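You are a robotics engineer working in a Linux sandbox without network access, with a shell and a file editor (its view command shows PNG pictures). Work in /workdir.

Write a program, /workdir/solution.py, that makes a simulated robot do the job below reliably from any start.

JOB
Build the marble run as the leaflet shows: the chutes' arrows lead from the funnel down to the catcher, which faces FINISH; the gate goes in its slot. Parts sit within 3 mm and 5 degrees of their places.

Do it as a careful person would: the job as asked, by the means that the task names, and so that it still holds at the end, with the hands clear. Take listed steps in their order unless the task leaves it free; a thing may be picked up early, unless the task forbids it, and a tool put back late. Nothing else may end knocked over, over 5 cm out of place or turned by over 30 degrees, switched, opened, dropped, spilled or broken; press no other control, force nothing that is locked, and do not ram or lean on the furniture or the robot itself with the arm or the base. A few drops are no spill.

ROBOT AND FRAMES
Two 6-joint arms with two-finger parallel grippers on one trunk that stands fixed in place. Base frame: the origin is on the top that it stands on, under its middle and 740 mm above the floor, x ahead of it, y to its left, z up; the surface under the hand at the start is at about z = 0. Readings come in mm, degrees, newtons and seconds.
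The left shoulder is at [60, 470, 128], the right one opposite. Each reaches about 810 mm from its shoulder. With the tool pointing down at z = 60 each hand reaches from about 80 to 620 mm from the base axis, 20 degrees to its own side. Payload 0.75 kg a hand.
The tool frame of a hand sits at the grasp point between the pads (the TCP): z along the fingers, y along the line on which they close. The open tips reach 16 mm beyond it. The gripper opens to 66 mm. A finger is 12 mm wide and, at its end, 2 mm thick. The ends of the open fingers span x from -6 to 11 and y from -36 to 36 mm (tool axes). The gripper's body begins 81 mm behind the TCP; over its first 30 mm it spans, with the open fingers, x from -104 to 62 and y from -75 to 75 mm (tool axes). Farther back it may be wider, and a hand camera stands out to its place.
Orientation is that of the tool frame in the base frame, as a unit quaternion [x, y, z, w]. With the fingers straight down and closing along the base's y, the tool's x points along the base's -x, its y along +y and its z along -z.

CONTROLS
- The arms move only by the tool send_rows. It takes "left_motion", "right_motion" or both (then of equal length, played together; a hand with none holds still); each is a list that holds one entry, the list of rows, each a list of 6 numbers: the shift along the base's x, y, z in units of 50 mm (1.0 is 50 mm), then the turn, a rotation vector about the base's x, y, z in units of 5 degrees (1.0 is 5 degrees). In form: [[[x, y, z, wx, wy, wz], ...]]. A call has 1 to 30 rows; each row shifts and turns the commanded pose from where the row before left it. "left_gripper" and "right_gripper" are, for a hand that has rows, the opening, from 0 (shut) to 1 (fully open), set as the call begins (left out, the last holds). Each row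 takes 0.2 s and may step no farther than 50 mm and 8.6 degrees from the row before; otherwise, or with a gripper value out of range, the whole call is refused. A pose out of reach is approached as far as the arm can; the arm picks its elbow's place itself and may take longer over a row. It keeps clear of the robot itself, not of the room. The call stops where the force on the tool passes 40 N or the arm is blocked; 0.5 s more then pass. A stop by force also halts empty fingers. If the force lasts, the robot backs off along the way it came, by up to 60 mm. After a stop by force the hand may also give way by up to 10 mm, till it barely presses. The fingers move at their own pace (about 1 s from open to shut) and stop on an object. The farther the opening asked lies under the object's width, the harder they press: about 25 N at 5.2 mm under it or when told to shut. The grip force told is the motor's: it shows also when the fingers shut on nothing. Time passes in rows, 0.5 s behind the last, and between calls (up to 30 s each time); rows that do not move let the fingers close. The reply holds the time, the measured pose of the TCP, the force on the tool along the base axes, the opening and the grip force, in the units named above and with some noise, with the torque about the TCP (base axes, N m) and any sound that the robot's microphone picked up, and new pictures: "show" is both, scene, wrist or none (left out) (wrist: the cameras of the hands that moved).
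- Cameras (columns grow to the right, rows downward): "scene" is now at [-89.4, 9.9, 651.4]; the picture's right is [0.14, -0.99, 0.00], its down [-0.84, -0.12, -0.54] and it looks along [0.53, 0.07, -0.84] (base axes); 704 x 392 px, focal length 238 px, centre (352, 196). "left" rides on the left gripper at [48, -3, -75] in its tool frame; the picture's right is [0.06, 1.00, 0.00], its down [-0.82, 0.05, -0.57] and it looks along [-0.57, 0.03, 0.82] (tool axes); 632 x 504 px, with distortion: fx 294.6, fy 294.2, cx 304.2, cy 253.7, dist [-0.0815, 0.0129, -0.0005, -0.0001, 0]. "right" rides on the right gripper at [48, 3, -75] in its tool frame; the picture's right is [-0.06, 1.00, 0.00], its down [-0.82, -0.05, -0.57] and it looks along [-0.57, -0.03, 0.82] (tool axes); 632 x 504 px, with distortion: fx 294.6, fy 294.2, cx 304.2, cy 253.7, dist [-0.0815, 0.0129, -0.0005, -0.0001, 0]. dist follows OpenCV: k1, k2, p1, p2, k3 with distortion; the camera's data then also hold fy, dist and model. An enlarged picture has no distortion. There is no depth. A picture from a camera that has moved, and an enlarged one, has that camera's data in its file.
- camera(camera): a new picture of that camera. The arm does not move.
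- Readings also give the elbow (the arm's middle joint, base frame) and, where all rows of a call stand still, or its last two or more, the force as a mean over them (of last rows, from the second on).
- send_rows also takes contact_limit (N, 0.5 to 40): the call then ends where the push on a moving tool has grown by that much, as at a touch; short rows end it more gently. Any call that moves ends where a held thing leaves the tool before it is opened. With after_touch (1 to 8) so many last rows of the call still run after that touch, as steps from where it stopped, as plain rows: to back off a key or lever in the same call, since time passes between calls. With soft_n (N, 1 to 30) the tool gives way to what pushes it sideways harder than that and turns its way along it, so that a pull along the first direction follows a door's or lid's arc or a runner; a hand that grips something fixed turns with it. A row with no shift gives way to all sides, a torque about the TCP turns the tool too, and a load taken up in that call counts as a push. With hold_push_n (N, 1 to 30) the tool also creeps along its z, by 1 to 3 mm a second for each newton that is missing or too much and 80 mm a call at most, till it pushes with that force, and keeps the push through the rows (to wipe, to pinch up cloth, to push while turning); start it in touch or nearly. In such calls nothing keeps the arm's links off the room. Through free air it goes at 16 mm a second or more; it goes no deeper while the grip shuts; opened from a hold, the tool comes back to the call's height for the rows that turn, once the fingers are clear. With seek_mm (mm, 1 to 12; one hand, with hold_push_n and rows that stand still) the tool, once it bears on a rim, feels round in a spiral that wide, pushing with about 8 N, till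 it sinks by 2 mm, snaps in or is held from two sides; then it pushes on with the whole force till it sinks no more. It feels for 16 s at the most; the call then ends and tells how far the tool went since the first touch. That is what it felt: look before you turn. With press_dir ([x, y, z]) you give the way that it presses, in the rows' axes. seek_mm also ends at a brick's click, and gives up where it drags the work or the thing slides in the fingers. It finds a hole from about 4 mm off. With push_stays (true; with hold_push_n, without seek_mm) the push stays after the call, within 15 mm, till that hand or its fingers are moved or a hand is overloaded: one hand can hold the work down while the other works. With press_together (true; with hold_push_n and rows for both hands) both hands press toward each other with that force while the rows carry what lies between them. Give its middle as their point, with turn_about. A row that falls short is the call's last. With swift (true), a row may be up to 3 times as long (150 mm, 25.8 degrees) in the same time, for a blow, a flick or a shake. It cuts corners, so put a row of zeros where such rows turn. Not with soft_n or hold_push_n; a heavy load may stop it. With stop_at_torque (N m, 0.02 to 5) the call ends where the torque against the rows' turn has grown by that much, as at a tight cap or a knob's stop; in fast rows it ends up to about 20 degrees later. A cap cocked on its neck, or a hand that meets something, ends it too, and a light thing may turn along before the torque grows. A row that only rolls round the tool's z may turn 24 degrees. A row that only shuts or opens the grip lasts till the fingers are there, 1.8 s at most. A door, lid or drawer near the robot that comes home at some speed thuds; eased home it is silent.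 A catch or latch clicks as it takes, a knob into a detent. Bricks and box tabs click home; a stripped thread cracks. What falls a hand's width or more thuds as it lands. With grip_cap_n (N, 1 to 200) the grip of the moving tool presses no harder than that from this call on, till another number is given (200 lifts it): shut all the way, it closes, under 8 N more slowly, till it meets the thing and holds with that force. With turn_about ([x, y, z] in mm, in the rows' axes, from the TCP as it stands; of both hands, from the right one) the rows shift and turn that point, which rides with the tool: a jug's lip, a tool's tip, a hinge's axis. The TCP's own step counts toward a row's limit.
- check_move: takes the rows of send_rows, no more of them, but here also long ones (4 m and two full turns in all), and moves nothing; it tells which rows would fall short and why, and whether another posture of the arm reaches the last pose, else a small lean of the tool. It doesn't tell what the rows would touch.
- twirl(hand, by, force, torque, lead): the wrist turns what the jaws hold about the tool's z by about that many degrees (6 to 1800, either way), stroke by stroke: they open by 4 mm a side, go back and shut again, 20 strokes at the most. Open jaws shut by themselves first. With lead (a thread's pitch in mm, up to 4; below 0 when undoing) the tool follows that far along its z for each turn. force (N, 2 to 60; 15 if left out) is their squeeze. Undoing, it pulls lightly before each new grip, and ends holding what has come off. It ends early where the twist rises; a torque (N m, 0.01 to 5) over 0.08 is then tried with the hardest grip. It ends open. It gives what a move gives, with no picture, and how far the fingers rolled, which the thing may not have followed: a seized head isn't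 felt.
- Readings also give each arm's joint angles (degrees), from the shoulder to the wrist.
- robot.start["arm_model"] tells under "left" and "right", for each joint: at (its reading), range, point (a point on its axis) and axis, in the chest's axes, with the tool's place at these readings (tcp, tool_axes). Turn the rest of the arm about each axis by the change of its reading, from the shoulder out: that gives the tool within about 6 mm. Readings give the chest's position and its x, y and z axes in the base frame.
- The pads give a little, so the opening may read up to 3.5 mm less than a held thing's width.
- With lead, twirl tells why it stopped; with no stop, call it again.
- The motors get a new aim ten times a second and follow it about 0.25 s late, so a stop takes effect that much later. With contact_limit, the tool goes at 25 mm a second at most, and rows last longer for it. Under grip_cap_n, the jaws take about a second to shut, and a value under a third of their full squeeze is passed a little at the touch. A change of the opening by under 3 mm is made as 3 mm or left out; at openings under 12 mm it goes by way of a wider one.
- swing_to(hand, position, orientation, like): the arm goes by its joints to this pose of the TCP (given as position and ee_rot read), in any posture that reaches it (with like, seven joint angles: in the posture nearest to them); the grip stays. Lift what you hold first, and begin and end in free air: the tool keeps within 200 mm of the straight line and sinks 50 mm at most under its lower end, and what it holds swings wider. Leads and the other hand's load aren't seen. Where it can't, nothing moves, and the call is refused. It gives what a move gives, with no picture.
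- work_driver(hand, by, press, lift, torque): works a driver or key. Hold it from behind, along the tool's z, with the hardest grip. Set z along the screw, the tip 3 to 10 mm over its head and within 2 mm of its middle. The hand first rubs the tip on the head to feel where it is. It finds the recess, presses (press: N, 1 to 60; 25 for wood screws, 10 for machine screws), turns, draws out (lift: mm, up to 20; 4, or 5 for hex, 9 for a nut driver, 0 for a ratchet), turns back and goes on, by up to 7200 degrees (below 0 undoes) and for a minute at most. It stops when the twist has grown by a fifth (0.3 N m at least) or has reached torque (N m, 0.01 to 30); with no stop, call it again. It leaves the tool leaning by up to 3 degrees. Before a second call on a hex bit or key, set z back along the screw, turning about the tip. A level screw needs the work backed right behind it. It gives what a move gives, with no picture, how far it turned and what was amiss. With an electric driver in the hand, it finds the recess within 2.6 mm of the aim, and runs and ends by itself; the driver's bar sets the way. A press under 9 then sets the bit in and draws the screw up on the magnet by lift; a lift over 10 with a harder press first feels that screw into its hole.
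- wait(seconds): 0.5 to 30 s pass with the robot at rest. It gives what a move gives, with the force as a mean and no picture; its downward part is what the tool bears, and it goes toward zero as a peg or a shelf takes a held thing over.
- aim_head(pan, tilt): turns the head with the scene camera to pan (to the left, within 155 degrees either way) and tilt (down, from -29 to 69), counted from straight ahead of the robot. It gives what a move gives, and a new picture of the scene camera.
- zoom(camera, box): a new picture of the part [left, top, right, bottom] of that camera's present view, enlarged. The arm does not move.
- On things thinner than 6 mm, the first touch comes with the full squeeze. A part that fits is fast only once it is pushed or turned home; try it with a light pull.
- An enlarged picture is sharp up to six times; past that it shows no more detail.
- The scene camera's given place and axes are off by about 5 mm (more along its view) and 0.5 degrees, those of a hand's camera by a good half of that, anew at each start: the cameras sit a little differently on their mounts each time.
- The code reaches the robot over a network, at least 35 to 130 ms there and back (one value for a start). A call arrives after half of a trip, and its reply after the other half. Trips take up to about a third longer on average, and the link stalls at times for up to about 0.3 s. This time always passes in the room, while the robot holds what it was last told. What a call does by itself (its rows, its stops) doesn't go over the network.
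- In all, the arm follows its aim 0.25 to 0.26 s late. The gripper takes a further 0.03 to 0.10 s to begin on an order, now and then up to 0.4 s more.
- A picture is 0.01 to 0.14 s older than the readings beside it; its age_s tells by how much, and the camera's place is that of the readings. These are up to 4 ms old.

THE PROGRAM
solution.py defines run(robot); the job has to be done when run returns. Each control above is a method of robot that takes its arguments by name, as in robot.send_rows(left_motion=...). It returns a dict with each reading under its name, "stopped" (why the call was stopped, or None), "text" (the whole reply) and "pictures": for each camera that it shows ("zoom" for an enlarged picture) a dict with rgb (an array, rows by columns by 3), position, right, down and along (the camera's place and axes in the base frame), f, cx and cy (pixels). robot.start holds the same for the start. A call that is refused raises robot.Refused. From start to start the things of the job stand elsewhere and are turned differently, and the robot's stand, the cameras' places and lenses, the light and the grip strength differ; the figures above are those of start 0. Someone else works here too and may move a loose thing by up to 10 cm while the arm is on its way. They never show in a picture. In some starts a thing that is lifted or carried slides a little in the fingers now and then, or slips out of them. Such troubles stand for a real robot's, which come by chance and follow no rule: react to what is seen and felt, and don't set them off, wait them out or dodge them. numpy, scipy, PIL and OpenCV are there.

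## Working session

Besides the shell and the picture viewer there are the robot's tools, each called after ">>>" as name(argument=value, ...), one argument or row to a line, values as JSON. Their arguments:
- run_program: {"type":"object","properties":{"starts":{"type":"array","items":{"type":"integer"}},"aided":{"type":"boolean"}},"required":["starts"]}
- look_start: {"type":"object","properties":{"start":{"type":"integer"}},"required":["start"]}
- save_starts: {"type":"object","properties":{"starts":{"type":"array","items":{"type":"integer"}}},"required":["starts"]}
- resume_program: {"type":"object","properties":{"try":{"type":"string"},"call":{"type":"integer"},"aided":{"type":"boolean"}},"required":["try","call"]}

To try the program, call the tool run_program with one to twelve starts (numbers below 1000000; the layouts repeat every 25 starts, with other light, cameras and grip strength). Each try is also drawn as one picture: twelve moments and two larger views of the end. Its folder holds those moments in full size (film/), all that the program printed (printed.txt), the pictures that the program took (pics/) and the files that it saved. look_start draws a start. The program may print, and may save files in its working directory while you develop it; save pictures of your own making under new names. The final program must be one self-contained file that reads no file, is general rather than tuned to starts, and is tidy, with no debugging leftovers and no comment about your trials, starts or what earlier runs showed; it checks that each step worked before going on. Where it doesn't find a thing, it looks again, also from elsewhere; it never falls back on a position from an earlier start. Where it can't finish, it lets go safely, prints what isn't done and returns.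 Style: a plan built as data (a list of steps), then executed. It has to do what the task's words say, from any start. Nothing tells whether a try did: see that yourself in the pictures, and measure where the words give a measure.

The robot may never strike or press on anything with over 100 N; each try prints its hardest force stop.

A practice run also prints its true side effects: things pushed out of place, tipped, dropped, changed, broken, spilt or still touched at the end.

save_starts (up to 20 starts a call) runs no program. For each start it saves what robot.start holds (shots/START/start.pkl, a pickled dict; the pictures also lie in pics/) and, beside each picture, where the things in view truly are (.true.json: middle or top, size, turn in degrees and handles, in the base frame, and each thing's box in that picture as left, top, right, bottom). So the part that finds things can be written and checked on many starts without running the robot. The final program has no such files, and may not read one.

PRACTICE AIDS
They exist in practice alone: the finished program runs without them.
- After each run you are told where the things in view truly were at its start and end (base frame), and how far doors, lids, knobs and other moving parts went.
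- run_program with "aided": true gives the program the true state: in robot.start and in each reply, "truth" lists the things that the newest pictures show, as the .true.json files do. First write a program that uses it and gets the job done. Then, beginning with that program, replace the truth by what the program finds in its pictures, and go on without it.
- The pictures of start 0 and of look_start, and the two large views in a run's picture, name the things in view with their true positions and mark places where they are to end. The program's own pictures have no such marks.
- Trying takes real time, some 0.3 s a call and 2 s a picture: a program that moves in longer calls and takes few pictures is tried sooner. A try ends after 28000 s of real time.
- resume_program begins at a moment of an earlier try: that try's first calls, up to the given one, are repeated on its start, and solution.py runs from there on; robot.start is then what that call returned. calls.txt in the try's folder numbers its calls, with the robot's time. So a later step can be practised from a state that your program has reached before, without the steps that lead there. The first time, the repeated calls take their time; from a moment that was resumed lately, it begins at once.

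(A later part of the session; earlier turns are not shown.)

View /workdir/pics/sheet0.png

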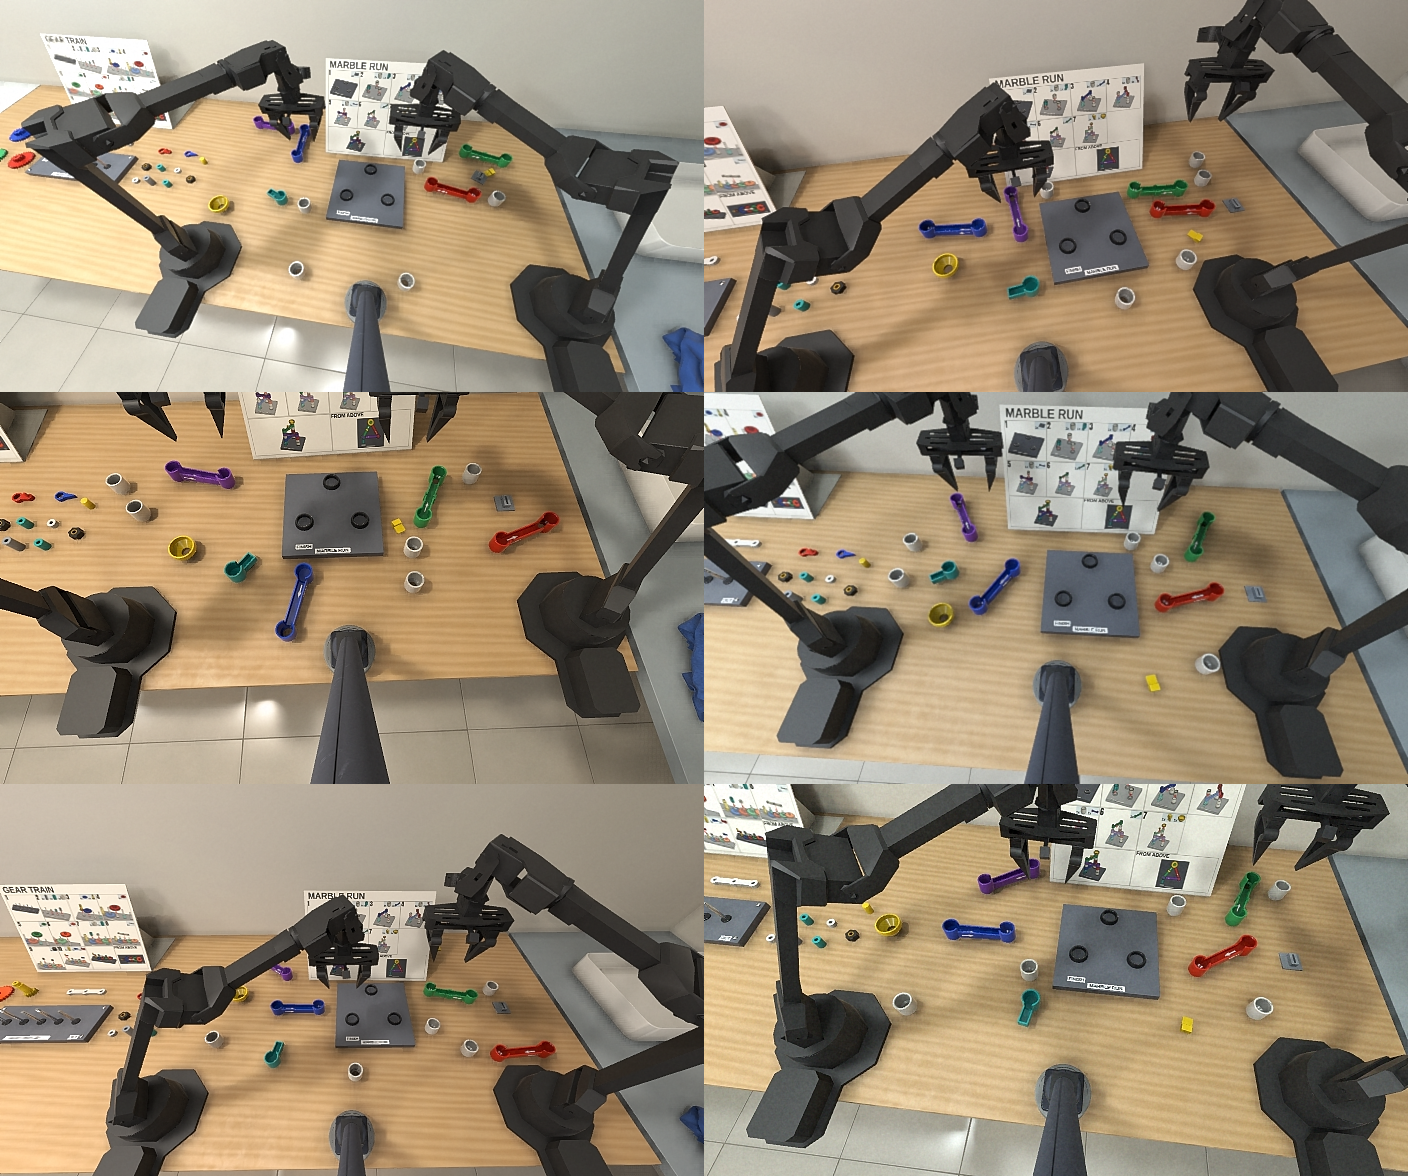

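View /workdir/pics/sheet6.png

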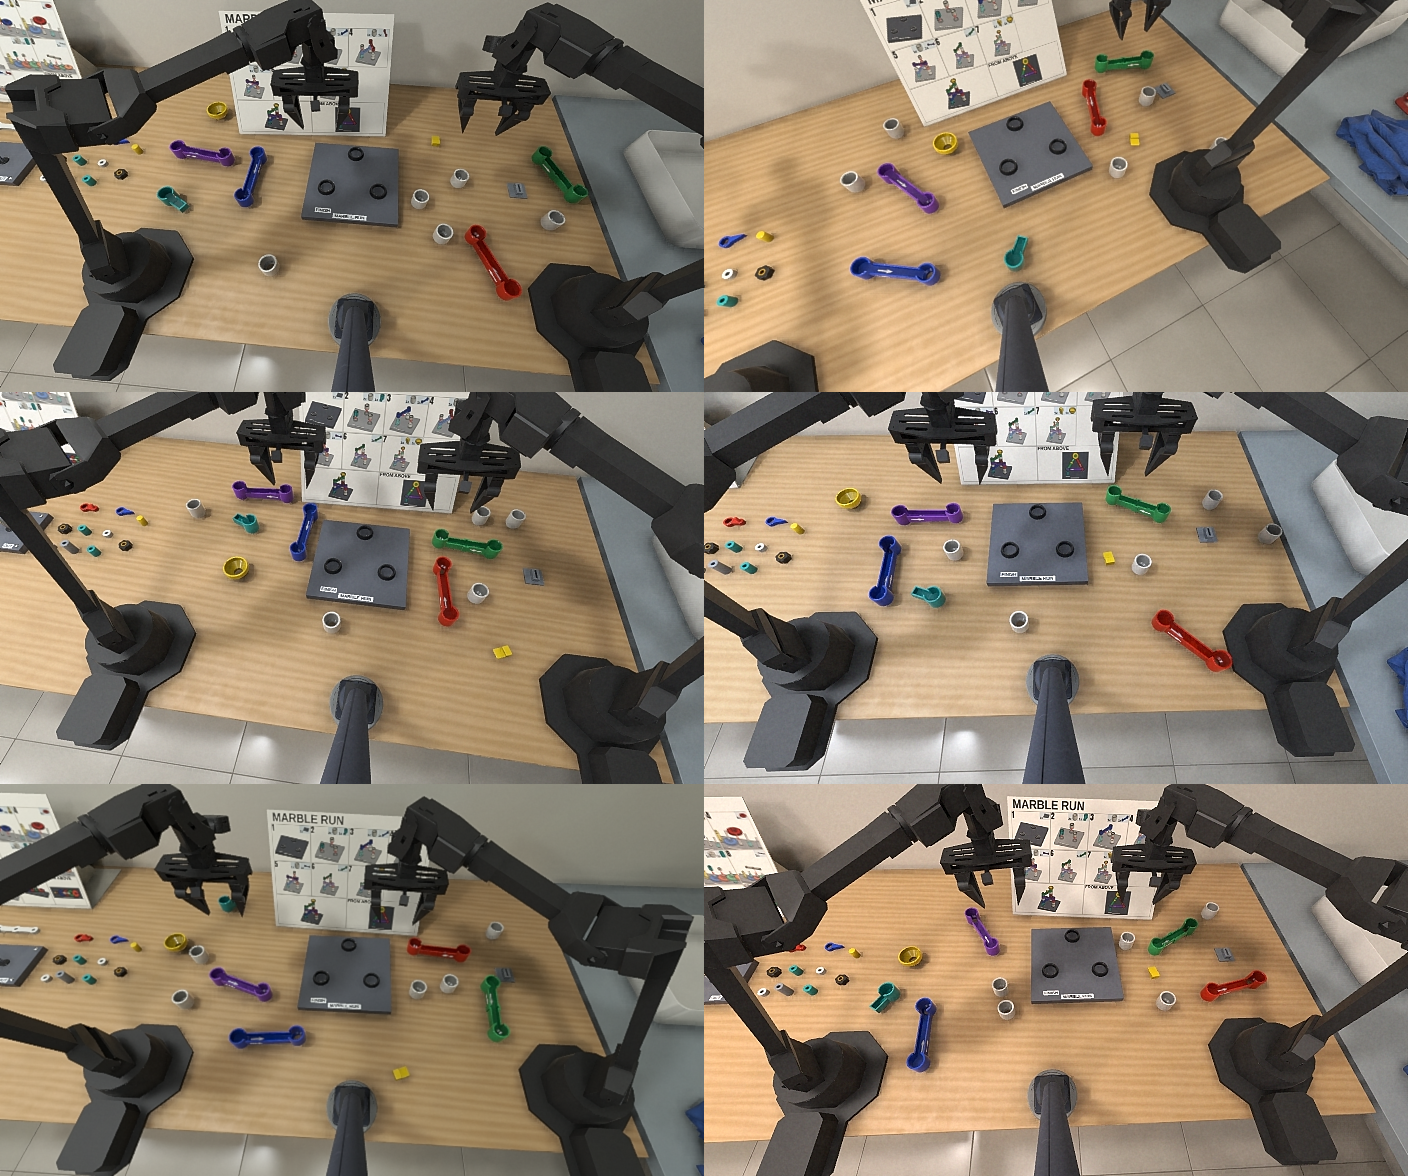

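View /workdir/pics/sheet12.png

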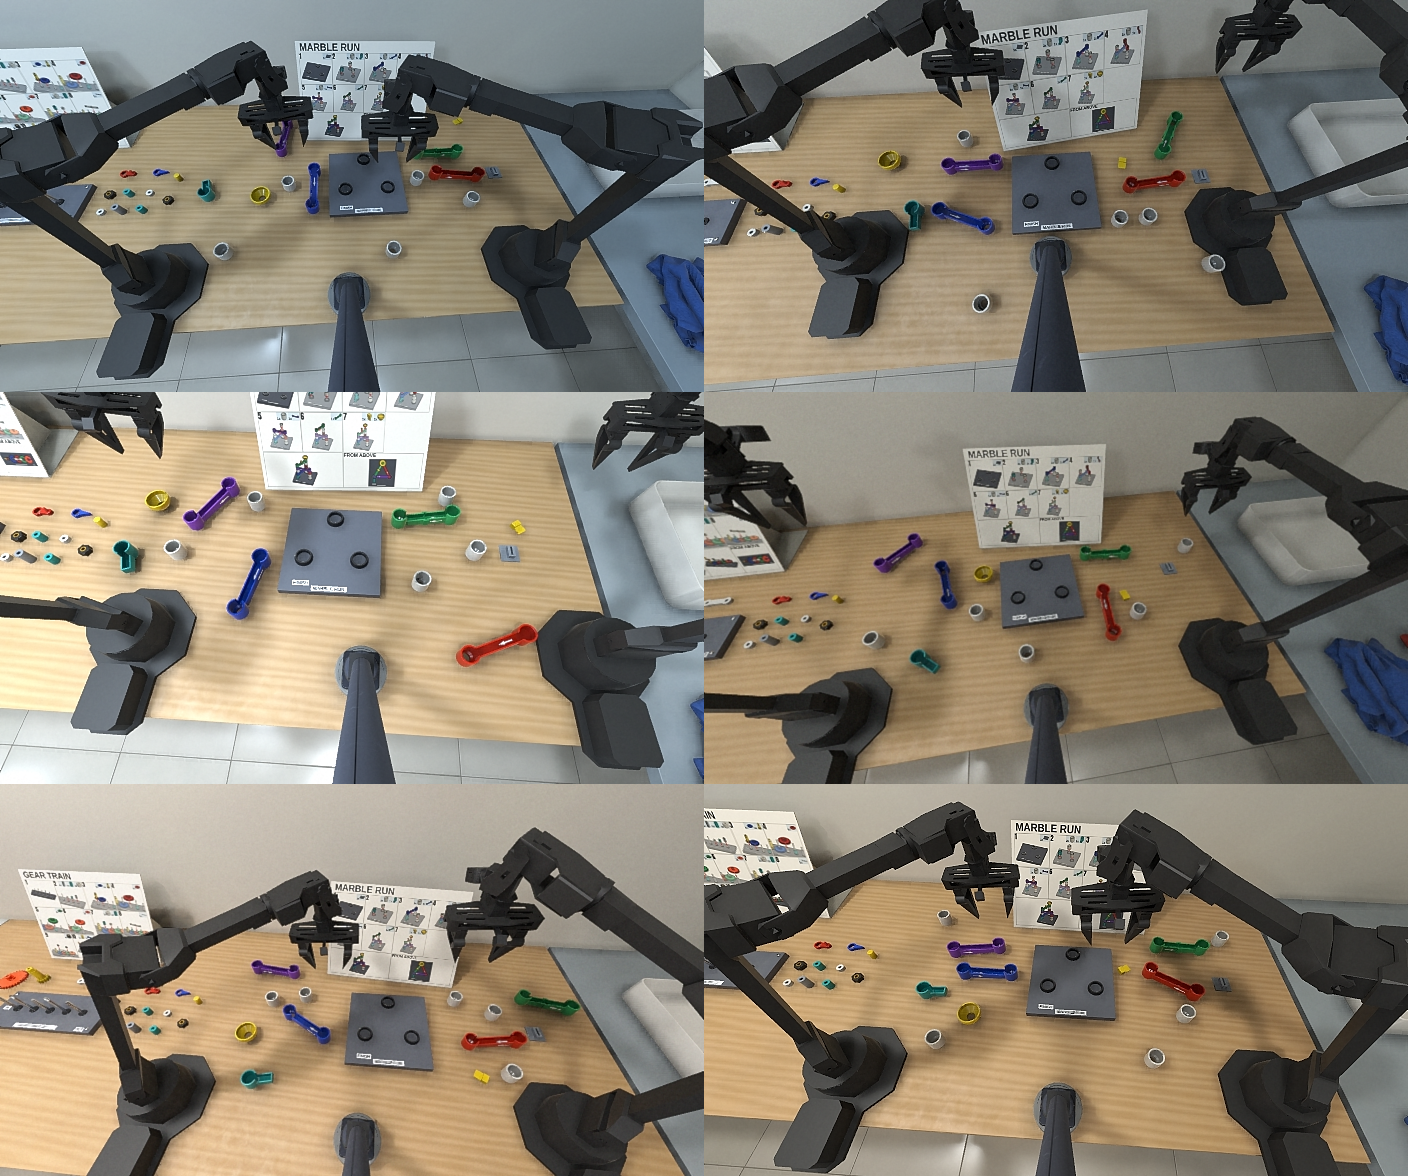

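```bash
cd /workdir; cat > solution.py <<'E'
import numpy as np, json
from PIL import Image
def proj(c,p):
    d=np.array(p,float)-c['position']
    z=d@c['along']
    return c['cx']+c['f']*(d@c['right'])/z, c['cy']+c['f']*(d@c['down'])/z
def run(robot):
    s=robot.start
    print(s.keys())
    print(json.dumps(s['truth'])[:3000])
    r=robot.aim_head(pan=0,tilt=38)
    print(r.keys()); print(r['text'])
    c=r['pictures']['scene']
    T=r['truth']
    if isinstance(T,dict): T=T.get('things',T)
    print(T)
    lf=[t for t in T if 'run leaflet' in t['name']][0]
    u,v=proj(c,lf['centre'])
    r=robot.zoom(camera='scene',box=[u-80,v-60,u+80,v+60]); print(r['text']); print({k:(x if k!='rgb' else x.shape) for k,x in r['pictures']['zoom'].items()})
    for du in (-35,35):
        for dv in (-30,0,30):
            r=robot.zoom(camera='scene',box=[u+du-45,v+dv-25,u+du+45,v+dv+25])
    r=robot.aim_head(pan=0,tilt=55)
    c=r['pictures']['scene']
    T=r['truth']
    if isinstance(T,dict): T=T.get('things',T)
    for t in T:
        if t['name'] in ('marble chute','marble catcher','start funnel','start gate','gate rest','marble run board') or (t['name']=='tower column' and t['centre'][0]<200):
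            u,v=proj(c,t['centre'])
            w=60 if 'board' in t['name'] else 45
            r=robot.zoom(camera='scene',box=[u-w,v-w*0.7,u+w,v+w*.7]); print(t['name'], r['text'][-200:])
E
```

```text
(no output)
```

>>> run_program(
  starts=[14],
  aided=true,
)

```text
start 14: the program crashed; ended at 1 s after 1 calls; force stops 0; side effects: none; picture: runs/004_start14/film.png
truly, at the start (base frame, mm): tower column middle [296.0, -256.0, 20.0], turned 81.0 degrees; tower column middle [455.0, -200.0, 20.0], turned 14.0 degrees; tower column middle [208.0, -126.0, 20.0], turned -79.0 degrees; tower column middle [259.0, 451.0, 20.0], turned -94.0 degrees; tower column middle [413.0, 287.0, 20.0], turned -76.0 degrees; marble chute middle [183.0, 257.0, 20.0], turned 167.0 degrees; marble chute middle [71.0, -273.0, 20.0], turned 113.0 degrees; marble chute middle [401.0, 398.0, 20.0], turned 149.0 degrees; marble chute middle [387.0, -142.0, 20.0], turned 98.0 degrees; marble catcher middle [235.0, 564.0, 20.0], turned -159.0 degrees; start funnel middle [402.0, 541.0, 16.0], turned 103.0 degrees; start gate middle [379.0, -375.0, 7.0], turned 31.0 degrees; gate rest middle [305.0, -345.0, 8.0], turned -90.0 degrees; crank handle middle [335.0, 675.0, 13.0], turned -90.0 degrees; thumb nut middle [255.0, 685.0, 7.0], turned -90.0 degrees; marble run board middle [285.0, 80.0, 16.0], turned -90.0 degrees
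truly, at the end (base frame, mm): tower column middle [296.0, -256.0, 20.0], turned 81.0 degrees; tower column middle [455.0, -200.0, 20.0], turned 14.0 degrees; tower column middle [208.0, -126.0, 20.0], turned -79.0 degrees; tower column middle [259.0, 451.0, 20.0], turned -94.0 degrees; tower column middle [413.0, 287.0, 20.0], turned -76.0 degrees; marble chute middle [183.0, 257.0, 20.0], turned 167.0 degrees; marble chute middle [401.0, 398.0, 20.0], turned 149.0 degrees; marble chute middle [387.0, -142.0, 20.0], turned 98.0 degrees; marble catcher middle [235.0, 564.0, 20.0], turned -159.0 degrees; start funnel middle [402.0, 541.0, 16.0], turned 103.0 degrees; start gate middle [379.0, -375.0, 7.0], turned 31.0 degrees; gate rest middle [305.0, -345.0, 8.0], turned -90.0 degrees; crank handle middle [335.0, 675.0, 13.0], turned -90.0 degrees; thumb nut middle [255.0, 685.0, 7.0], turned -90.0 degrees; marble run board middle [285.0, 80.0, 16.0], turned -90.0 degrees; output pointer middle [365.0, 743.0, 5.0], turned -90.0 degrees
tower column', 'centre': [455.0, -200.0, 20.0], 'size': [38.0, 38.0, 40.0], 'yaw': 14.0, 'tilt': 0, 'foot_top_z': [0.0, 40.0]}, {'name': 'tower column', 'centre': [208.0, -126.0, 20.0], 'size': [38.0, 38.0, 40.0], 'yaw': -79.0, 'tilt': 0, 'foot_top_z': [0.0, 40.0]}, {'name': 'tower column', 'centre': [259.0, 451.0, 20.0], 'size': [38.0, 38.0, 40.0], 'yaw': -94.0, 'tilt': 0, 'foot_top_z': [0.0, 40.0]}, {'name': 'tower column', 'centre': [413.0, 287.0, 20.0], 'size': [38.0, 38.0, 40.0], 'yaw': -76.0, 'tilt': 0, 'foot_top_z': [0.0, 40.0]}, {'name': 'marble chute', 'centre': [183.0, 257.0, 20.0], 'size': [168.0, 38.0, 40.0], 'yaw': 167.0, 'tilt': 0, 'foot_top_z': [0.0, 40.0]}, {'name': 'marble chute', 'centre': [401.0, 398.0, 20.0], 'size':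 [168.0, 38.0, 40.0], 'yaw': 149.0, 'tilt': 0, 'foot_top_z': [0.0, 40.0]}, {'name': 'marble chute', 'centre': [387.0, -142.0, 20.0], 'size': [168.0, 38.0, 40.0], 'yaw': 98.0, 'tilt': 0, 'foot_top_z': [0.0, 40.0]}, {'name': 'marble catcher', 'centre': [235.0, 564.0, 20.0], 'size': [72.0, 38.0, 40.0], 'yaw': -159.0, 'tilt': 0, 'foot_top_z': [0.0, 40.0]}, {'name': 'start funnel', 'centre': [402.0, 541.0, 16.0], 'size': [57.0, 57.0, 32.0], 'yaw': 103.0, 'tilt': 0, 'foot_top_z': [0.0, 32.0]}, {'name': 'start gate', 'centre': [379.0, -375.0, 7.0], 'size': [14.0, 21.0, 33.0], 'yaw': 31.0, 'tilt': 90, 'foot_top_z': [0.0, 14.0]}, {'name': 'gate rest', 'centre': [305.0, -345.0, 8.0], 'size': [44.0, 44.0, 15.0], 'yaw': -90.0, 'tilt': 0, 'foot_top_z': [0.0, 15.0]}, {'name': 'crank handle', 'centre': [335.0, 675.0, 13.0], 'size': [17.0, 17.0, 26.0], 'yaw': -90.0, 'tilt': 0, 'foot_top_z': [0.0, 26.0]}, {'name': 'thumb nut', 'centre': [255.0, 685.0, 7.0], 'size': [29.0, 26.0, 14.0], 'yaw': -90.0, 'tilt': 0, 'foot_top_z': [0.0, 14.0]}, {'name': 'marble run board', 'centre': [285.0, 80.0, 16.0], 'size': [230.0, 230.0, 31.0], 'yaw': -90.0, 'tilt': 0, 'foot_top_z': [0.0, 31.0]}, {'name': 'output pointer', 'centre': [365.0, 743.0, 5.0], 'size': [48.0, 25.0, 10.0], 'yaw': -90.0, 'tilt': 0, 'foot_top_z': [0.0, 10.0]}]
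Traceback (most recent call last):
  File "solution.py", line 17, in run
    lf=[t for t in T if 'run leaflet' in t['name']][0]
       ~~~~~~~~~~~~~~~~~~~~~~~~~~~~~~~~~~~~~~~~~~~~^^^
IndexError: list index out of range
```

>>> run_program(
  starts=[14],
  aided=true,
)

```text
start 14: the program ran to its end; ended at 4 s after 18 calls; force stops 0; side effects: none; picture: runs/005_start14/film.png
truly, at the start (base frame, mm): tower column middle [296.0, -256.0, 20.0], turned 81.0 degrees; tower column middle [455.0, -200.0, 20.0], turned 14.0 degrees; tower column middle [208.0, -126.0, 20.0], turned -79.0 degrees; tower column middle [259.0, 451.0, 20.0], turned -94.0 degrees; tower column middle [413.0, 287.0, 20.0], turned -76.0 degrees; marble chute middle [183.0, 257.0, 20.0], turned 167.0 degrees; marble chute middle [71.0, -273.0, 20.0], turned 113.0 degrees; marble chute middle [401.0, 398.0, 20.0], turned 149.0 degrees; marble chute middle [387.0, -142.0, 20.0], turned 98.0 degrees; marble catcher middle [235.0, 564.0, 20.0], turned -159.0 degrees; start funnel middle [402.0, 541.0, 16.0], turned 103.0 degrees; start gate middle [379.0, -375.0, 7.0], turned 31.0 degrees; gate rest middle [305.0, -345.0, 8.0], turned -90.0 degrees; crank handle middle [335.0, 675.0, 13.0], turned -90.0 degrees; thumb nut middle [255.0, 685.0, 7.0], turned -90.0 degrees; marble run board middle [285.0, 80.0, 16.0], turned -90.0 degrees
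truly, at the end (base frame, mm): tower column middle [296.0, -256.0, 20.0], turned 81.0 degrees; tower column middle [455.0, -200.0, 20.0], turned 14.0 degrees; tower column middle [208.0, -126.0, 20.0], turned -79.0 degrees; tower column middle [259.0, 451.0, 20.0], turned -94.0 degrees; tower column middle [413.0, 287.0, 20.0], turned -76.0 degrees; marble chute middle [183.0, 257.0, 20.0], turned 167.0 degrees; marble chute middle [71.0, -273.0, 20.0], turned 113.0 degrees; marble chute middle [401.0, 398.0, 20.0], turned 149.0 degrees; marble chute middle [387.0, -142.0, 20.0], turned 98.0 degrees; marble catcher middle [235.0, 564.0, 20.0], turned -159.0 degrees; start funnel middle [402.0, 541.0, 16.0], turned 103.0 degrees; start gate middle [379.0, -375.0, 7.0], turned 31.0 degrees; gate rest middle [305.0, -345.0, 8.0], turned -90.0 degrees; crank handle middle [335.0, 675.0, 13.0], turned -90.0 degrees; thumb nut middle [255.0, 685.0, 7.0], turned -90.0 degrees; marble run board middle [285.0, 80.0, 16.0], turned -90.0 degrees
dict_keys(['stopped', 'text', 'clock', 'left_position', 'left_ee_rot', 'left_contact_force', 'left_wrist_torque', 'left_finger_gap', 'left_grip_force', 'left_joint angles', 'left_elbow', 'right_position', 'right_ee_rot', 'right_contact_force', 'right_wrist_torque', 'right_finger_gap', 'right_grip_force', 'right_joint angles', 'right_elbow', 'chest position', 'chest axes', 'head pan, tilt', 'truth', 'pictures', 'arm_model'])
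dict_keys(['stopped', 'text', 'clock', 'left_position', 'left_ee_rot', 'left_contact_force', 'left_wrist_torque', 'left_finger_gap', 'left_grip_force', 'left_joint angles', 'left_elbow', 'right_position', 'right_ee_rot', 'right_contact_force', 'right_wrist_torque', 'right_finger_gap', 'right_grip_force', 'right_joint angles', 'right_elbow', 'chest position', 'chest axes', 'head pan, tilt', 'truth', 'pictures'])
clock: 1.4
left_position: [324.2, 407.3, 261.7]
left_ee_rot: [0.0, 1.0, 0.003, -0.004]
left_contact_force: [1.2, 0.6, 1.1]
left_wrist_torque: [-0.02, 0.1, -0.02]
left_finger_gap: 65.9
left_grip_force: 0.1
left_joint angles: [13.5, -15.9, 0.0, 100.5, -0.2, 96.0, 13.4]
left_elbow: [35.9, 476.1, 433.0]
right_position: [395.6, -470.2, 204.4]
right_ee_rot: [-0.002, 1.0, -0.001, -0.005]
right_contact_force: [-0.5, 0.9, -0.4]
right_wrist_torque: [0.0, 0.08, -0.01]
right_finger_gap: 65.9
right_grip_force: 0.1
right_joint angles: [0.1, -3.9, 0.0, 99.1, -0.1, 85.4, -0.2]
right_elbow: [99.1, -470.1, 430.8]
chest position: [-0.0, -0.0, 128.0]
chest axes: [[1.0, 0.0, 0.0], [0.0, 1.0, 0.0], [0.0, 0.0, 1.0]]
head pan, tilt: [0.0, 38.0]
3.27 times; it has an f, cx and cy of its own
{'position': array([-70.9,  -0. , 679.1]), 'right': array([-9.e-04, -1.e+00,  0.e+00]), 'down': array([-6.158e-01,  5.000e-04, -7.879e-01]), 'along': array([ 7.879e-01, -7.000e-04, -6.158e-01]), 'f': 991.8, 'cx': 447.1, 'cy': 154.2, 'age_s': 0.041, 'rgb': (392, 704, 3)}
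marble chute 6.22 times; it has an f, cx and cy of its own
marble chute 6.22 times; it has an f, cx and cy of its own
marble chute 6.22 times; it has an f, cx and cy of its own
marble chute 6.22 times; it has an f, cx and cy of its own
marble catcher 6.22 times; it has an f, cx and cy of its own
start funnel 6.22 times; it has an f, cx and cy of its own
start gate 6.22 times; it has an f, cx and cy of its own
gate rest 6.22 times; it has an f, cx and cy of its own
marble run board 4.67 times; it has an f, cx and cy of its own
```

```bash
cd /workdir; ls runs/005_start14/pics runs/005_start14/film; cat runs/005_start14/calls.txt | head -30; cat > mont.py <<'E'
import sys
from PIL import Image
def mont(files,out,cols=2,scale=1.0):
    ims=[Image.open(f).convert('RGB') for f in files]
    w=max(i.width for i in ims);h=max(i.height for i in ims)
    rows=(len(ims)+cols-1)//cols
    M=Image.new('RGB',(w*cols,h*rows))
    for k,i in enumerate(ims): M.paste(i,((k%cols)*w,(k//cols)*h))
    if scale!=1: M=M.resize((int(M.width*scale),int(M.height*scale)),Image.LANCZOS)
    M.save(out)
if __name__=='__main__':
    mont(sys.argv[4:],sys.argv[1],int(sys.argv[2]),float(sys.argv[3]))
E
cd runs/005_start14/pics; python3 ../../../mont.py /workdir/pics/m1.png 2 1 $(ls *zoom*.png | sed -n '2p;5p;3p;6p;4p;7p'); python3 ../../../mont.py /workdir/pics/m2.png 2 1 $(ls *zoom*.png | sed -n '8p;9p;12,15p')
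```

```text
runs/005_start14/film:
00_0s.png
01_0s.png
02_1s.png
03_1s.png
04_1s.png
05_1s.png
06_3s.png
07_3s.png
08_3s.png
09_3s.png
10_4s.png
11_4s.png

runs/005_start14/pics:
000_left.json
000_left.png
000_right.json
000_right.png
000_scene.json
000_scene.png
001_scene.json
001_scene.png
002_zoom.json
002_zoom.png
003_zoom.json
003_zoom.png
004_zoom.json
004_zoom.png
005_zoom.json
005_zoom.png
006_zoom.json
006_zoom.png
007_zoom.json
007_zoom.png
008_zoom.json
008_zoom.png
009_scene.json
009_scene.png
010_zoom.json
010_zoom.png
011_zoom.json
011_zoom.png
012_zoom.json
012_zoom.png
013_zoom.json
013_zoom.png
014_zoom.json
014_zoom.png
015_zoom.json
015_zoom.png
016_zoom.json
016_zoom.png
017_zoom.json
017_zoom.png
018_zoom.json
018_zoom.png
1 1.4 s aim_head
2 1.5 s zoom
3 1.5 s zoom
4 1.6 s zoom
5 1.7 s zoom
6 1.8 s zoom
7 1.9 s zoom
8 1.9 s zoom
9 3.2 s aim_head
10 3.3 s zoom
11 3.4 s zoom
12 3.5 s zoom
13 3.5 s zoom
14 3.6 s zoom
15 3.7 s zoom
16 3.8 s zoom
17 3.8 s zoom
18 3.9 s zoom
```

View /workdir/pics/m1.png

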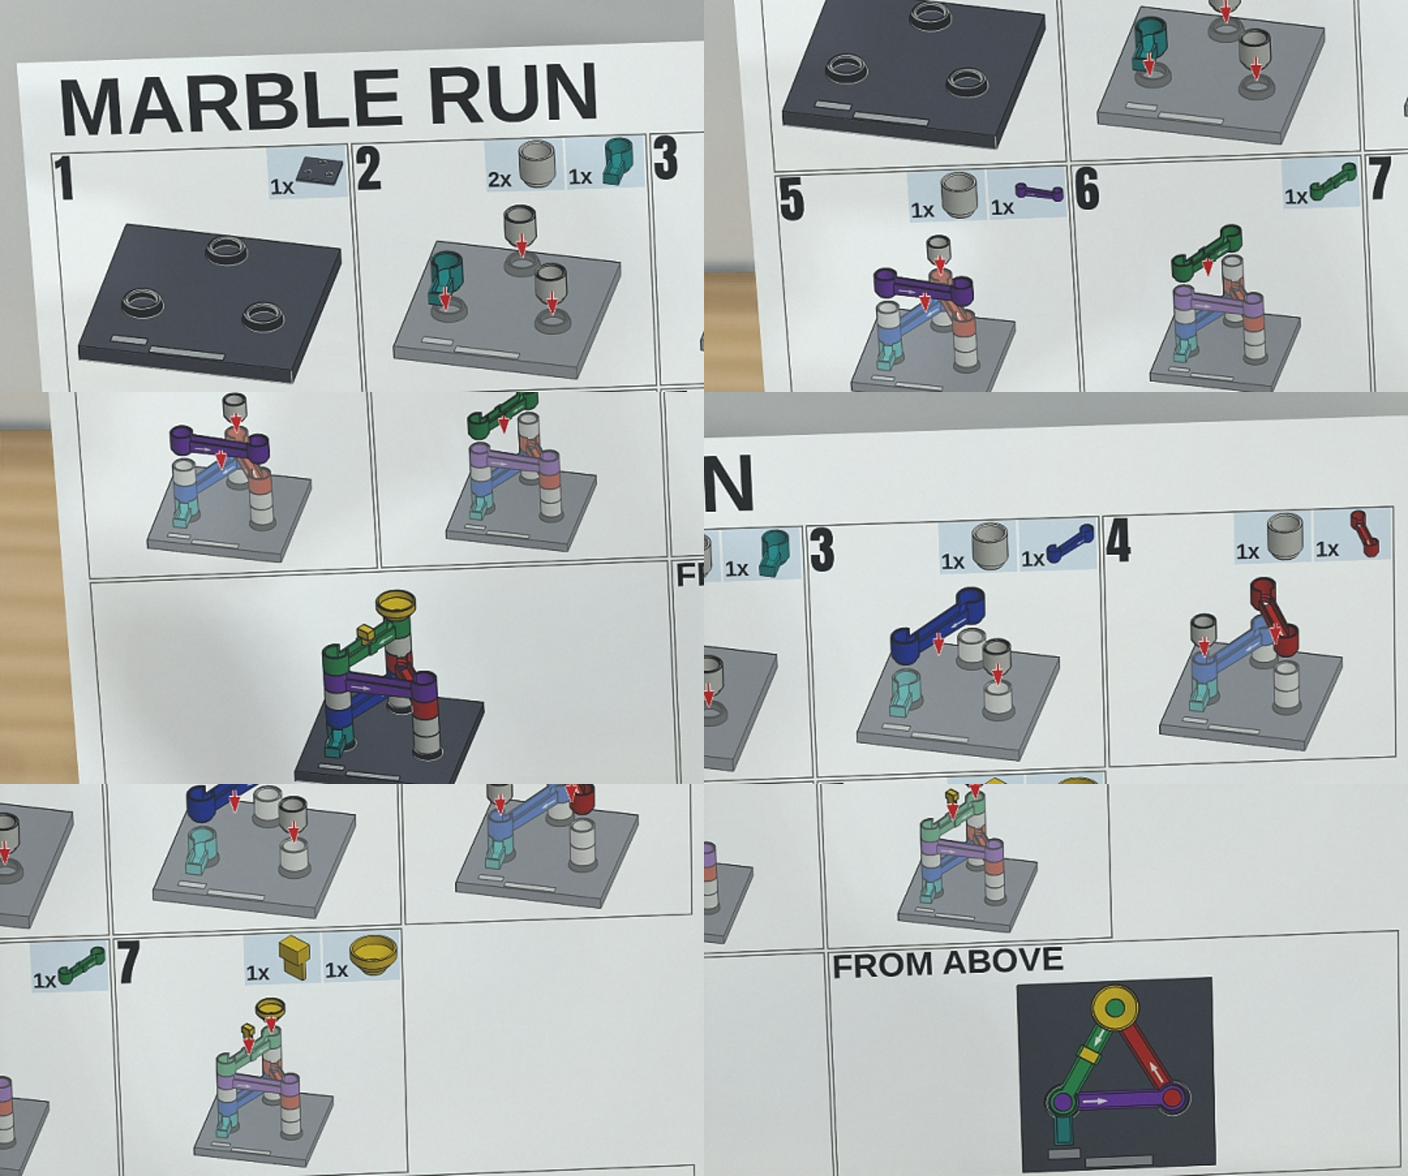

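View /workdir/pics/m2.png

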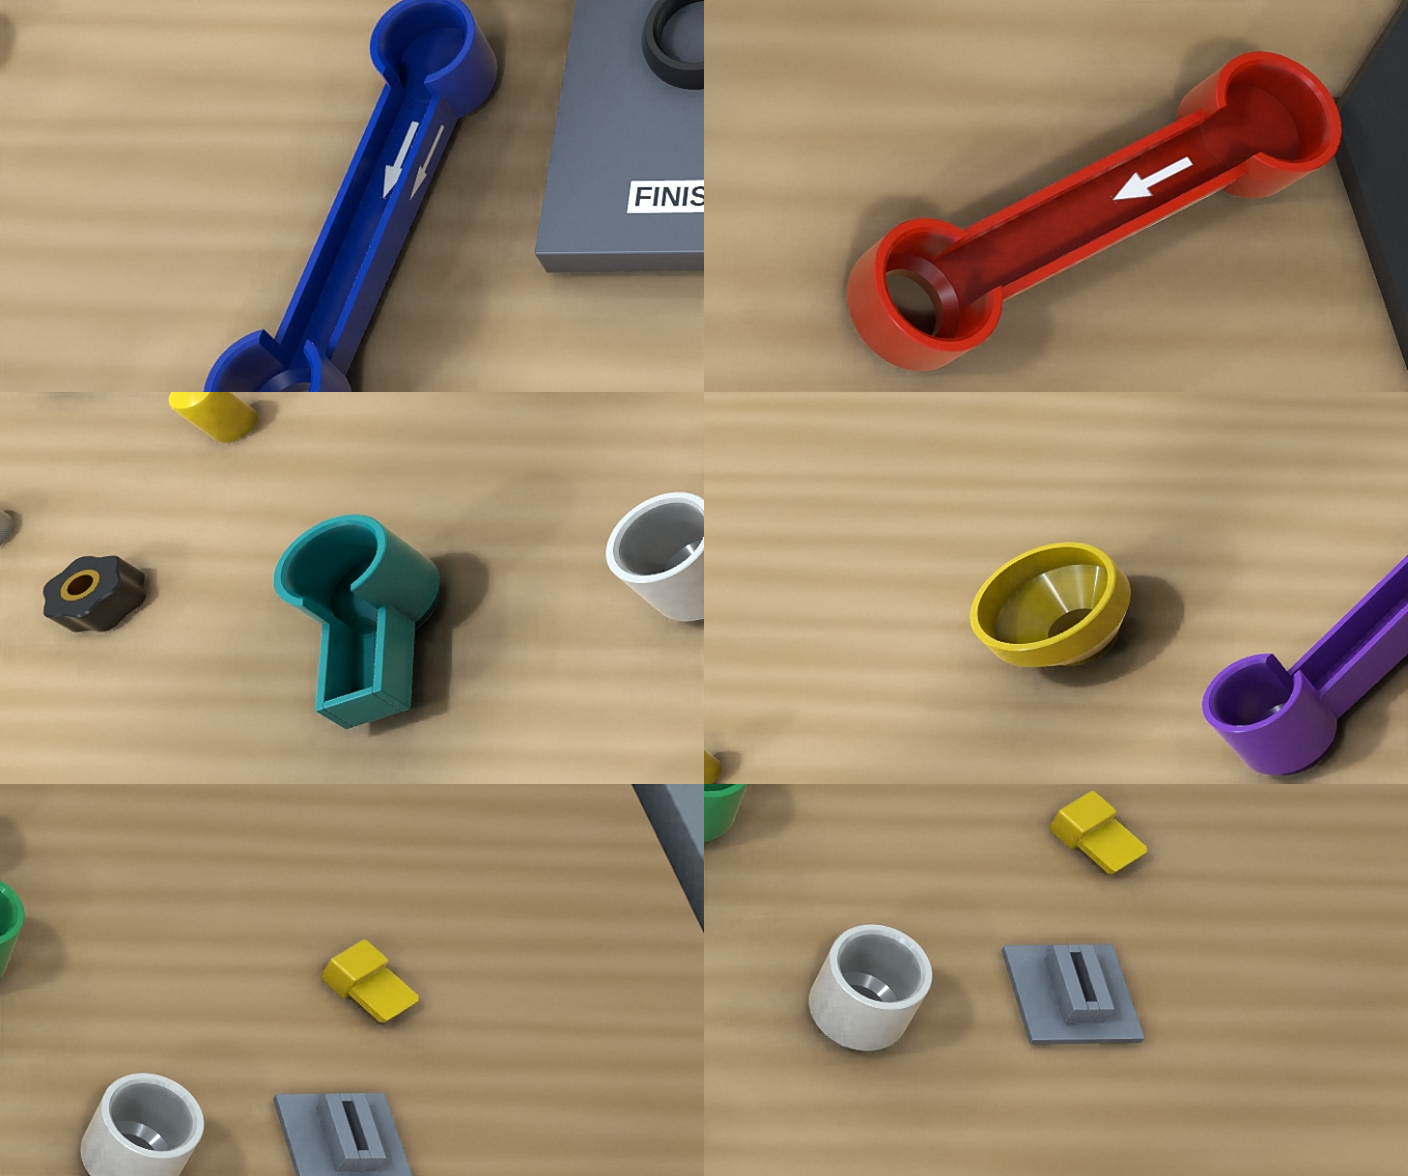

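```bash
cd /workdir
cat > solution.py <<'E'
import numpy as np, json, pickle
from scipy.spatial.transform import Rotation as Rot
LOG=[]
def down(yaw,tilt=0):
    return Rot.from_euler('z',yaw,degrees=True)*Rot.from_euler('y',-tilt,degrees=True)*Rot.from_quat([0,1,0,0])
class Arm:
    def __init__(s,robot,h):
        s.r=robot;s.h=h;s.last=robot.start
        s.p=np.array(robot.start[h+'_position'],float);s.R=Rot.from_quat(robot.start[h+'_ee_rot'])
    def go(s,p,R=None,step=30,still=0,tag='',**k):
        R=s.R if R is None else R
        d=np.array(p,float)-s.p; w=np.degrees((R*s.R.inv()).as_rotvec())
        n=max(1,int(np.ceil(max(np.linalg.norm(d)/step,np.linalg.norm(w)/8))))
        rows=[list(d/n/50)+list(w/n/5)]*n+[[0]*6]*still
        r=s.r.send_rows(**{s.h+'_motion':[rows]},**k)
        s.p=np.array(p,float);s.R=R;s.last=r
        e=np.array(r[s.h+'_position'])-s.p; er=np.degrees((Rot.from_quat(r[s.h+'_ee_rot'])*R.inv()).as_rotvec())
        print(tag,'t',r['clock'],'cmd',np.round(s.p,1),'err',np.round(e,1),np.round(er,1),'F',r[s.h+'_contact_force'],'q',r[s.h+'_joint angles'],r['stopped'],list(r['pictures']))
        LOG.append(dict(h=s.h,p=s.p,R=R.as_quat(),r={a:b for a,b in r.items()},tag=tag))
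        return r
def run(robot):
    L=Arm(robot,'left')
    r=L.go([285,120,200],down(-50),show='wrist'); print(r['text'])
    L.go(L.p,still=3)
    L.go(L.p,still=3)
    L.go([270,120,150],down(-50),show='wrist')
    for ax in range(3):
        for sg in (1,-1):
            for i in range(6):
                L.go(L.p+sg*1.5*np.eye(3)[ax],tag=f'ax{ax}')
            L.go(L.p,show='wrist')
    for yaw in (-140,-95,-5,40):
        L.go([285,80,170],down(yaw),show='wrist')
    L.go([285,80,170],down(-55,25),show='wrist')
    L.go([285,80,100],down(-55,0),show='wrist')
    r=robot.check_move(left_motion=[[[3,-3,0,0,0,0]]]); print(r['text'], r.keys())
    L.go([324,407,260],down(0))
    r=robot.aim_head(pan=12,tilt=60)
    for box in ([280,120,440,260],[290,130,400,192],[290,180,400,242]):
        robot.zoom(camera='scene',box=box)
    pickle.dump(LOG,open('log.pkl','wb'))
E
```

```text
(no output)
```

>>> run_program(
  starts=[14],
)

```text
start 14: the program ran to its end; ended at 58 s after 58 calls; force stops 0; side effects: none; picture: runs/006_start14/film.png
truly, at the start (base frame, mm): tower column middle [296.0, -256.0, 20.0], turned 81.0 degrees; tower column middle [455.0, -200.0, 20.0], turned 14.0 degrees; tower column middle [208.0, -126.0, 20.0], turned -79.0 degrees; tower column middle [259.0, 451.0, 20.0], turned -94.0 degrees; tower column middle [413.0, 287.0, 20.0], turned -76.0 degrees; marble chute middle [183.0, 257.0, 20.0], turned 167.0 degrees; marble chute middle [71.0, -273.0, 20.0], turned 113.0 degrees; marble chute middle [401.0, 398.0, 20.0], turned 149.0 degrees; marble chute middle [387.0, -142.0, 20.0], turned 98.0 degrees; marble catcher middle [235.0, 564.0, 20.0], turned -159.0 degrees; start funnel middle [402.0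, 541.0, 16.0], turned 103.0 degrees; start gate middle [379.0, -375.0, 7.0], turned 31.0 degrees; gate rest middle [305.0, -345.0, 8.0], turned -90.0 degrees; crank handle middle [335.0, 675.0, 13.0], turned -90.0 degrees; thumb nut middle [255.0, 685.0, 7.0], turned -90.0 degrees; marble run board middle [285.0, 80.0, 16.0], turned -90.0 degrees
truly, at the end (base frame, mm): tower column middle [296.0, -256.0, 20.0], turned 81.0 degrees; tower column middle [455.0, -200.0, 20.0], turned 14.0 degrees; tower column middle [208.0, -126.0, 20.0], turned -79.0 degrees; tower column middle [259.0, 451.0, 20.0], turned -94.0 degrees; tower column middle [413.0, 287.0, 20.0], turned -76.0 degrees; marble chute middle [183.0, 257.0, 20.0], turned 167.0 degrees; marble chute middle [71.0, -273.0, 20.0], turned 113.0 degrees; marble chute middle [401.0, 398.0, 20.0], turned 149.0 degrees; marble chute middle [387.0, -142.0, 20.0], turned 98.0 degrees; marble catcher middle [235.0, 564.0, 20.0], turned -159.0 degrees; start funnel middle [402.0, 541.0, 16.0], turned 103.0 degrees; start gate middle [379.0, -375.0, 7.0], turned 31.0 degrees; gate rest middle [305.0, -345.0, 8.0], turned -90.0 degrees; crank handle middle [335.0, 675.0, 13.0], turned -90.0 degrees; thumb nut middle [255.0, 685.0, 7.0], turned -90.0 degrees; marble run board middle [285.0, 80.0, 16.0], turned -90.0 degrees
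6] None []
ax2 t 32.9 cmd [270. 120. 159.] err [-0.4  1.9 -5.8] [ 0.4  0.6 -0.1] F [-3.9, 6.3, -3.6] q [58.8, 10.7, 0.0, 90.6, 0.3, 79.3, 8.6] None []
 t 33.7 cmd [270. 120. 159.] err [-0.4  1.8 -5.5] [ 0.4  0.6 -0.1] F [-3.4, 4.5, -3.5] q [58.8, 10.7, 0.0, 90.6, 0.3, 79.3, 8.6] None ['left']
ax2 t 34.5 cmd [270.  120.  157.5] err [-0.3  1.7 -3.9] [ 0.4  0.6 -0.1] F [-0.3, 0.9, 0.0] q [58.8, 10.7, 0.0, 90.5, 0.3, 79.3, 8.6] None []
ax2 t 35.2 cmd [270. 120. 156.] err [ 0.   1.1 -2.3] [ 0.2  0.4 -0.1] F [-0.3, -0.3, 1.2] q [58.8, 10.7, 0.0, 90.5, 0.3, 79.2, 8.6] None []
ax2 t 36.0 cmd [270.  120.  154.5] err [ 0.2  0.5 -1.6] [-0.   0.3 -0.1] F [1.7, -2.2, 3.3] q [58.8, 10.7, 0.0, 90.7, 0.3, 78.8, 8.6] None []
ax2 t 36.8 cmd [270. 120. 153.] err [ 0.4  0.2 -0.4] [-0.2  0.2 -0.1] F [1.1, -2.9, 3.2] q [58.8, 10.7, 0.0, 90.7, 0.3, 78.6, 8.6] None []
ax2 t 37.6 cmd [270.  120.  151.5] err [ 0.8 -0.3  1. ] [-0.3  0.1 -0.1] F [1.6, -1.8, 3.0] q [58.8, 10.7, 0.0, 90.7, 0.3, 78.4, 8.6] None []
ax2 t 38.4 cmd [270. 120. 150.] err [ 0.6 -0.1  1. ] [-0.3  0.1 -0.1] F [0.2, -2.1, 3.2] q [58.8, 10.7, 0.0, 91.0, 0.3, 78.2, 8.6] None []
 t 39.1 cmd [270. 120. 150.] err [0.6 0.  0.9] [-0.2  0.2 -0.1] F [0.8, -0.7, 2.5] q [58.9, 10.7, 0.0, 91.0, 0.3, 78.2, 8.6] None ['left']
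 t 42.1 cmd [285.  80. 170.] err [-1.2  3.2 -2.4] [0.3 1.1 0.7] F [-3.8, 8.1, -3.2] q [59.6, 18.4, 0.0, 76.7, 0.7, 85.8, -79.8] None ['left']
 t 44.1 cmd [285.  80. 170.] err [-0.8  2.1 -2. ] [ 0.1  0.9 -0.3] F [0.1, 1.2, 1.6] q [59.7, 18.5, 0.0, 76.5, 0.6, 85.7, -35.6] None ['left']
 t 47.1 cmd [285.  80. 170.] err [-0.6  1.5 -3.8] [ 0.5  0.1 -0.4] F [-0.7, 1.0, -0.1] q [60.0, 18.5, 0.0, 76.8, -0.1, 85.2, 54.6] None ['left']
 t 48.9 cmd [285.  80. 170.] err [-1.6  2.8 -2.1] [ 1.1 -0.1 -0.1] F [-2.6, 5.9, -1.9] q [60.3, 18.5, 0.0, 76.5, -0.6, 85.9, 100.1] None ['left']
 t 52.1 cmd [285.  80. 170.] err [ -1.7  -0.8 -11.3] [1.2 0.8 0.1] F [4.4, -8.1, 0.8] q [61.4, 4.4, 0.0, 101.2, -3.3, 51.2, 8.0] None ['left']
 t 53.5 cmd [285.  80. 100.] err [-2.9  4.4 -1.3] [-0.1  0.1 -0.1] F [-4.5, 6.8, -1.2] q [60.0, 20.2, 0.0, 87.5, 0.1, 72.5, 4.8] None ['left']
left hand would fall short: row 1 (row 1: the arm is stretched; short by 76.0 mm and 0.0 degrees; no clear posture reaches the last pose from here) dict_keys(['stopped', 'text', 'left hand would fall short', 'pictures'])
 t 56.8 cmd [324. 407. 260.] err [-0.1 -0.5 -8.2] [ 0.3  1.  -0.2] F [0.6, -0.4, -5.2] q [13.5, -15.8, 0.0, 102.2, 0.0, 94.7, 13.3] None []
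```

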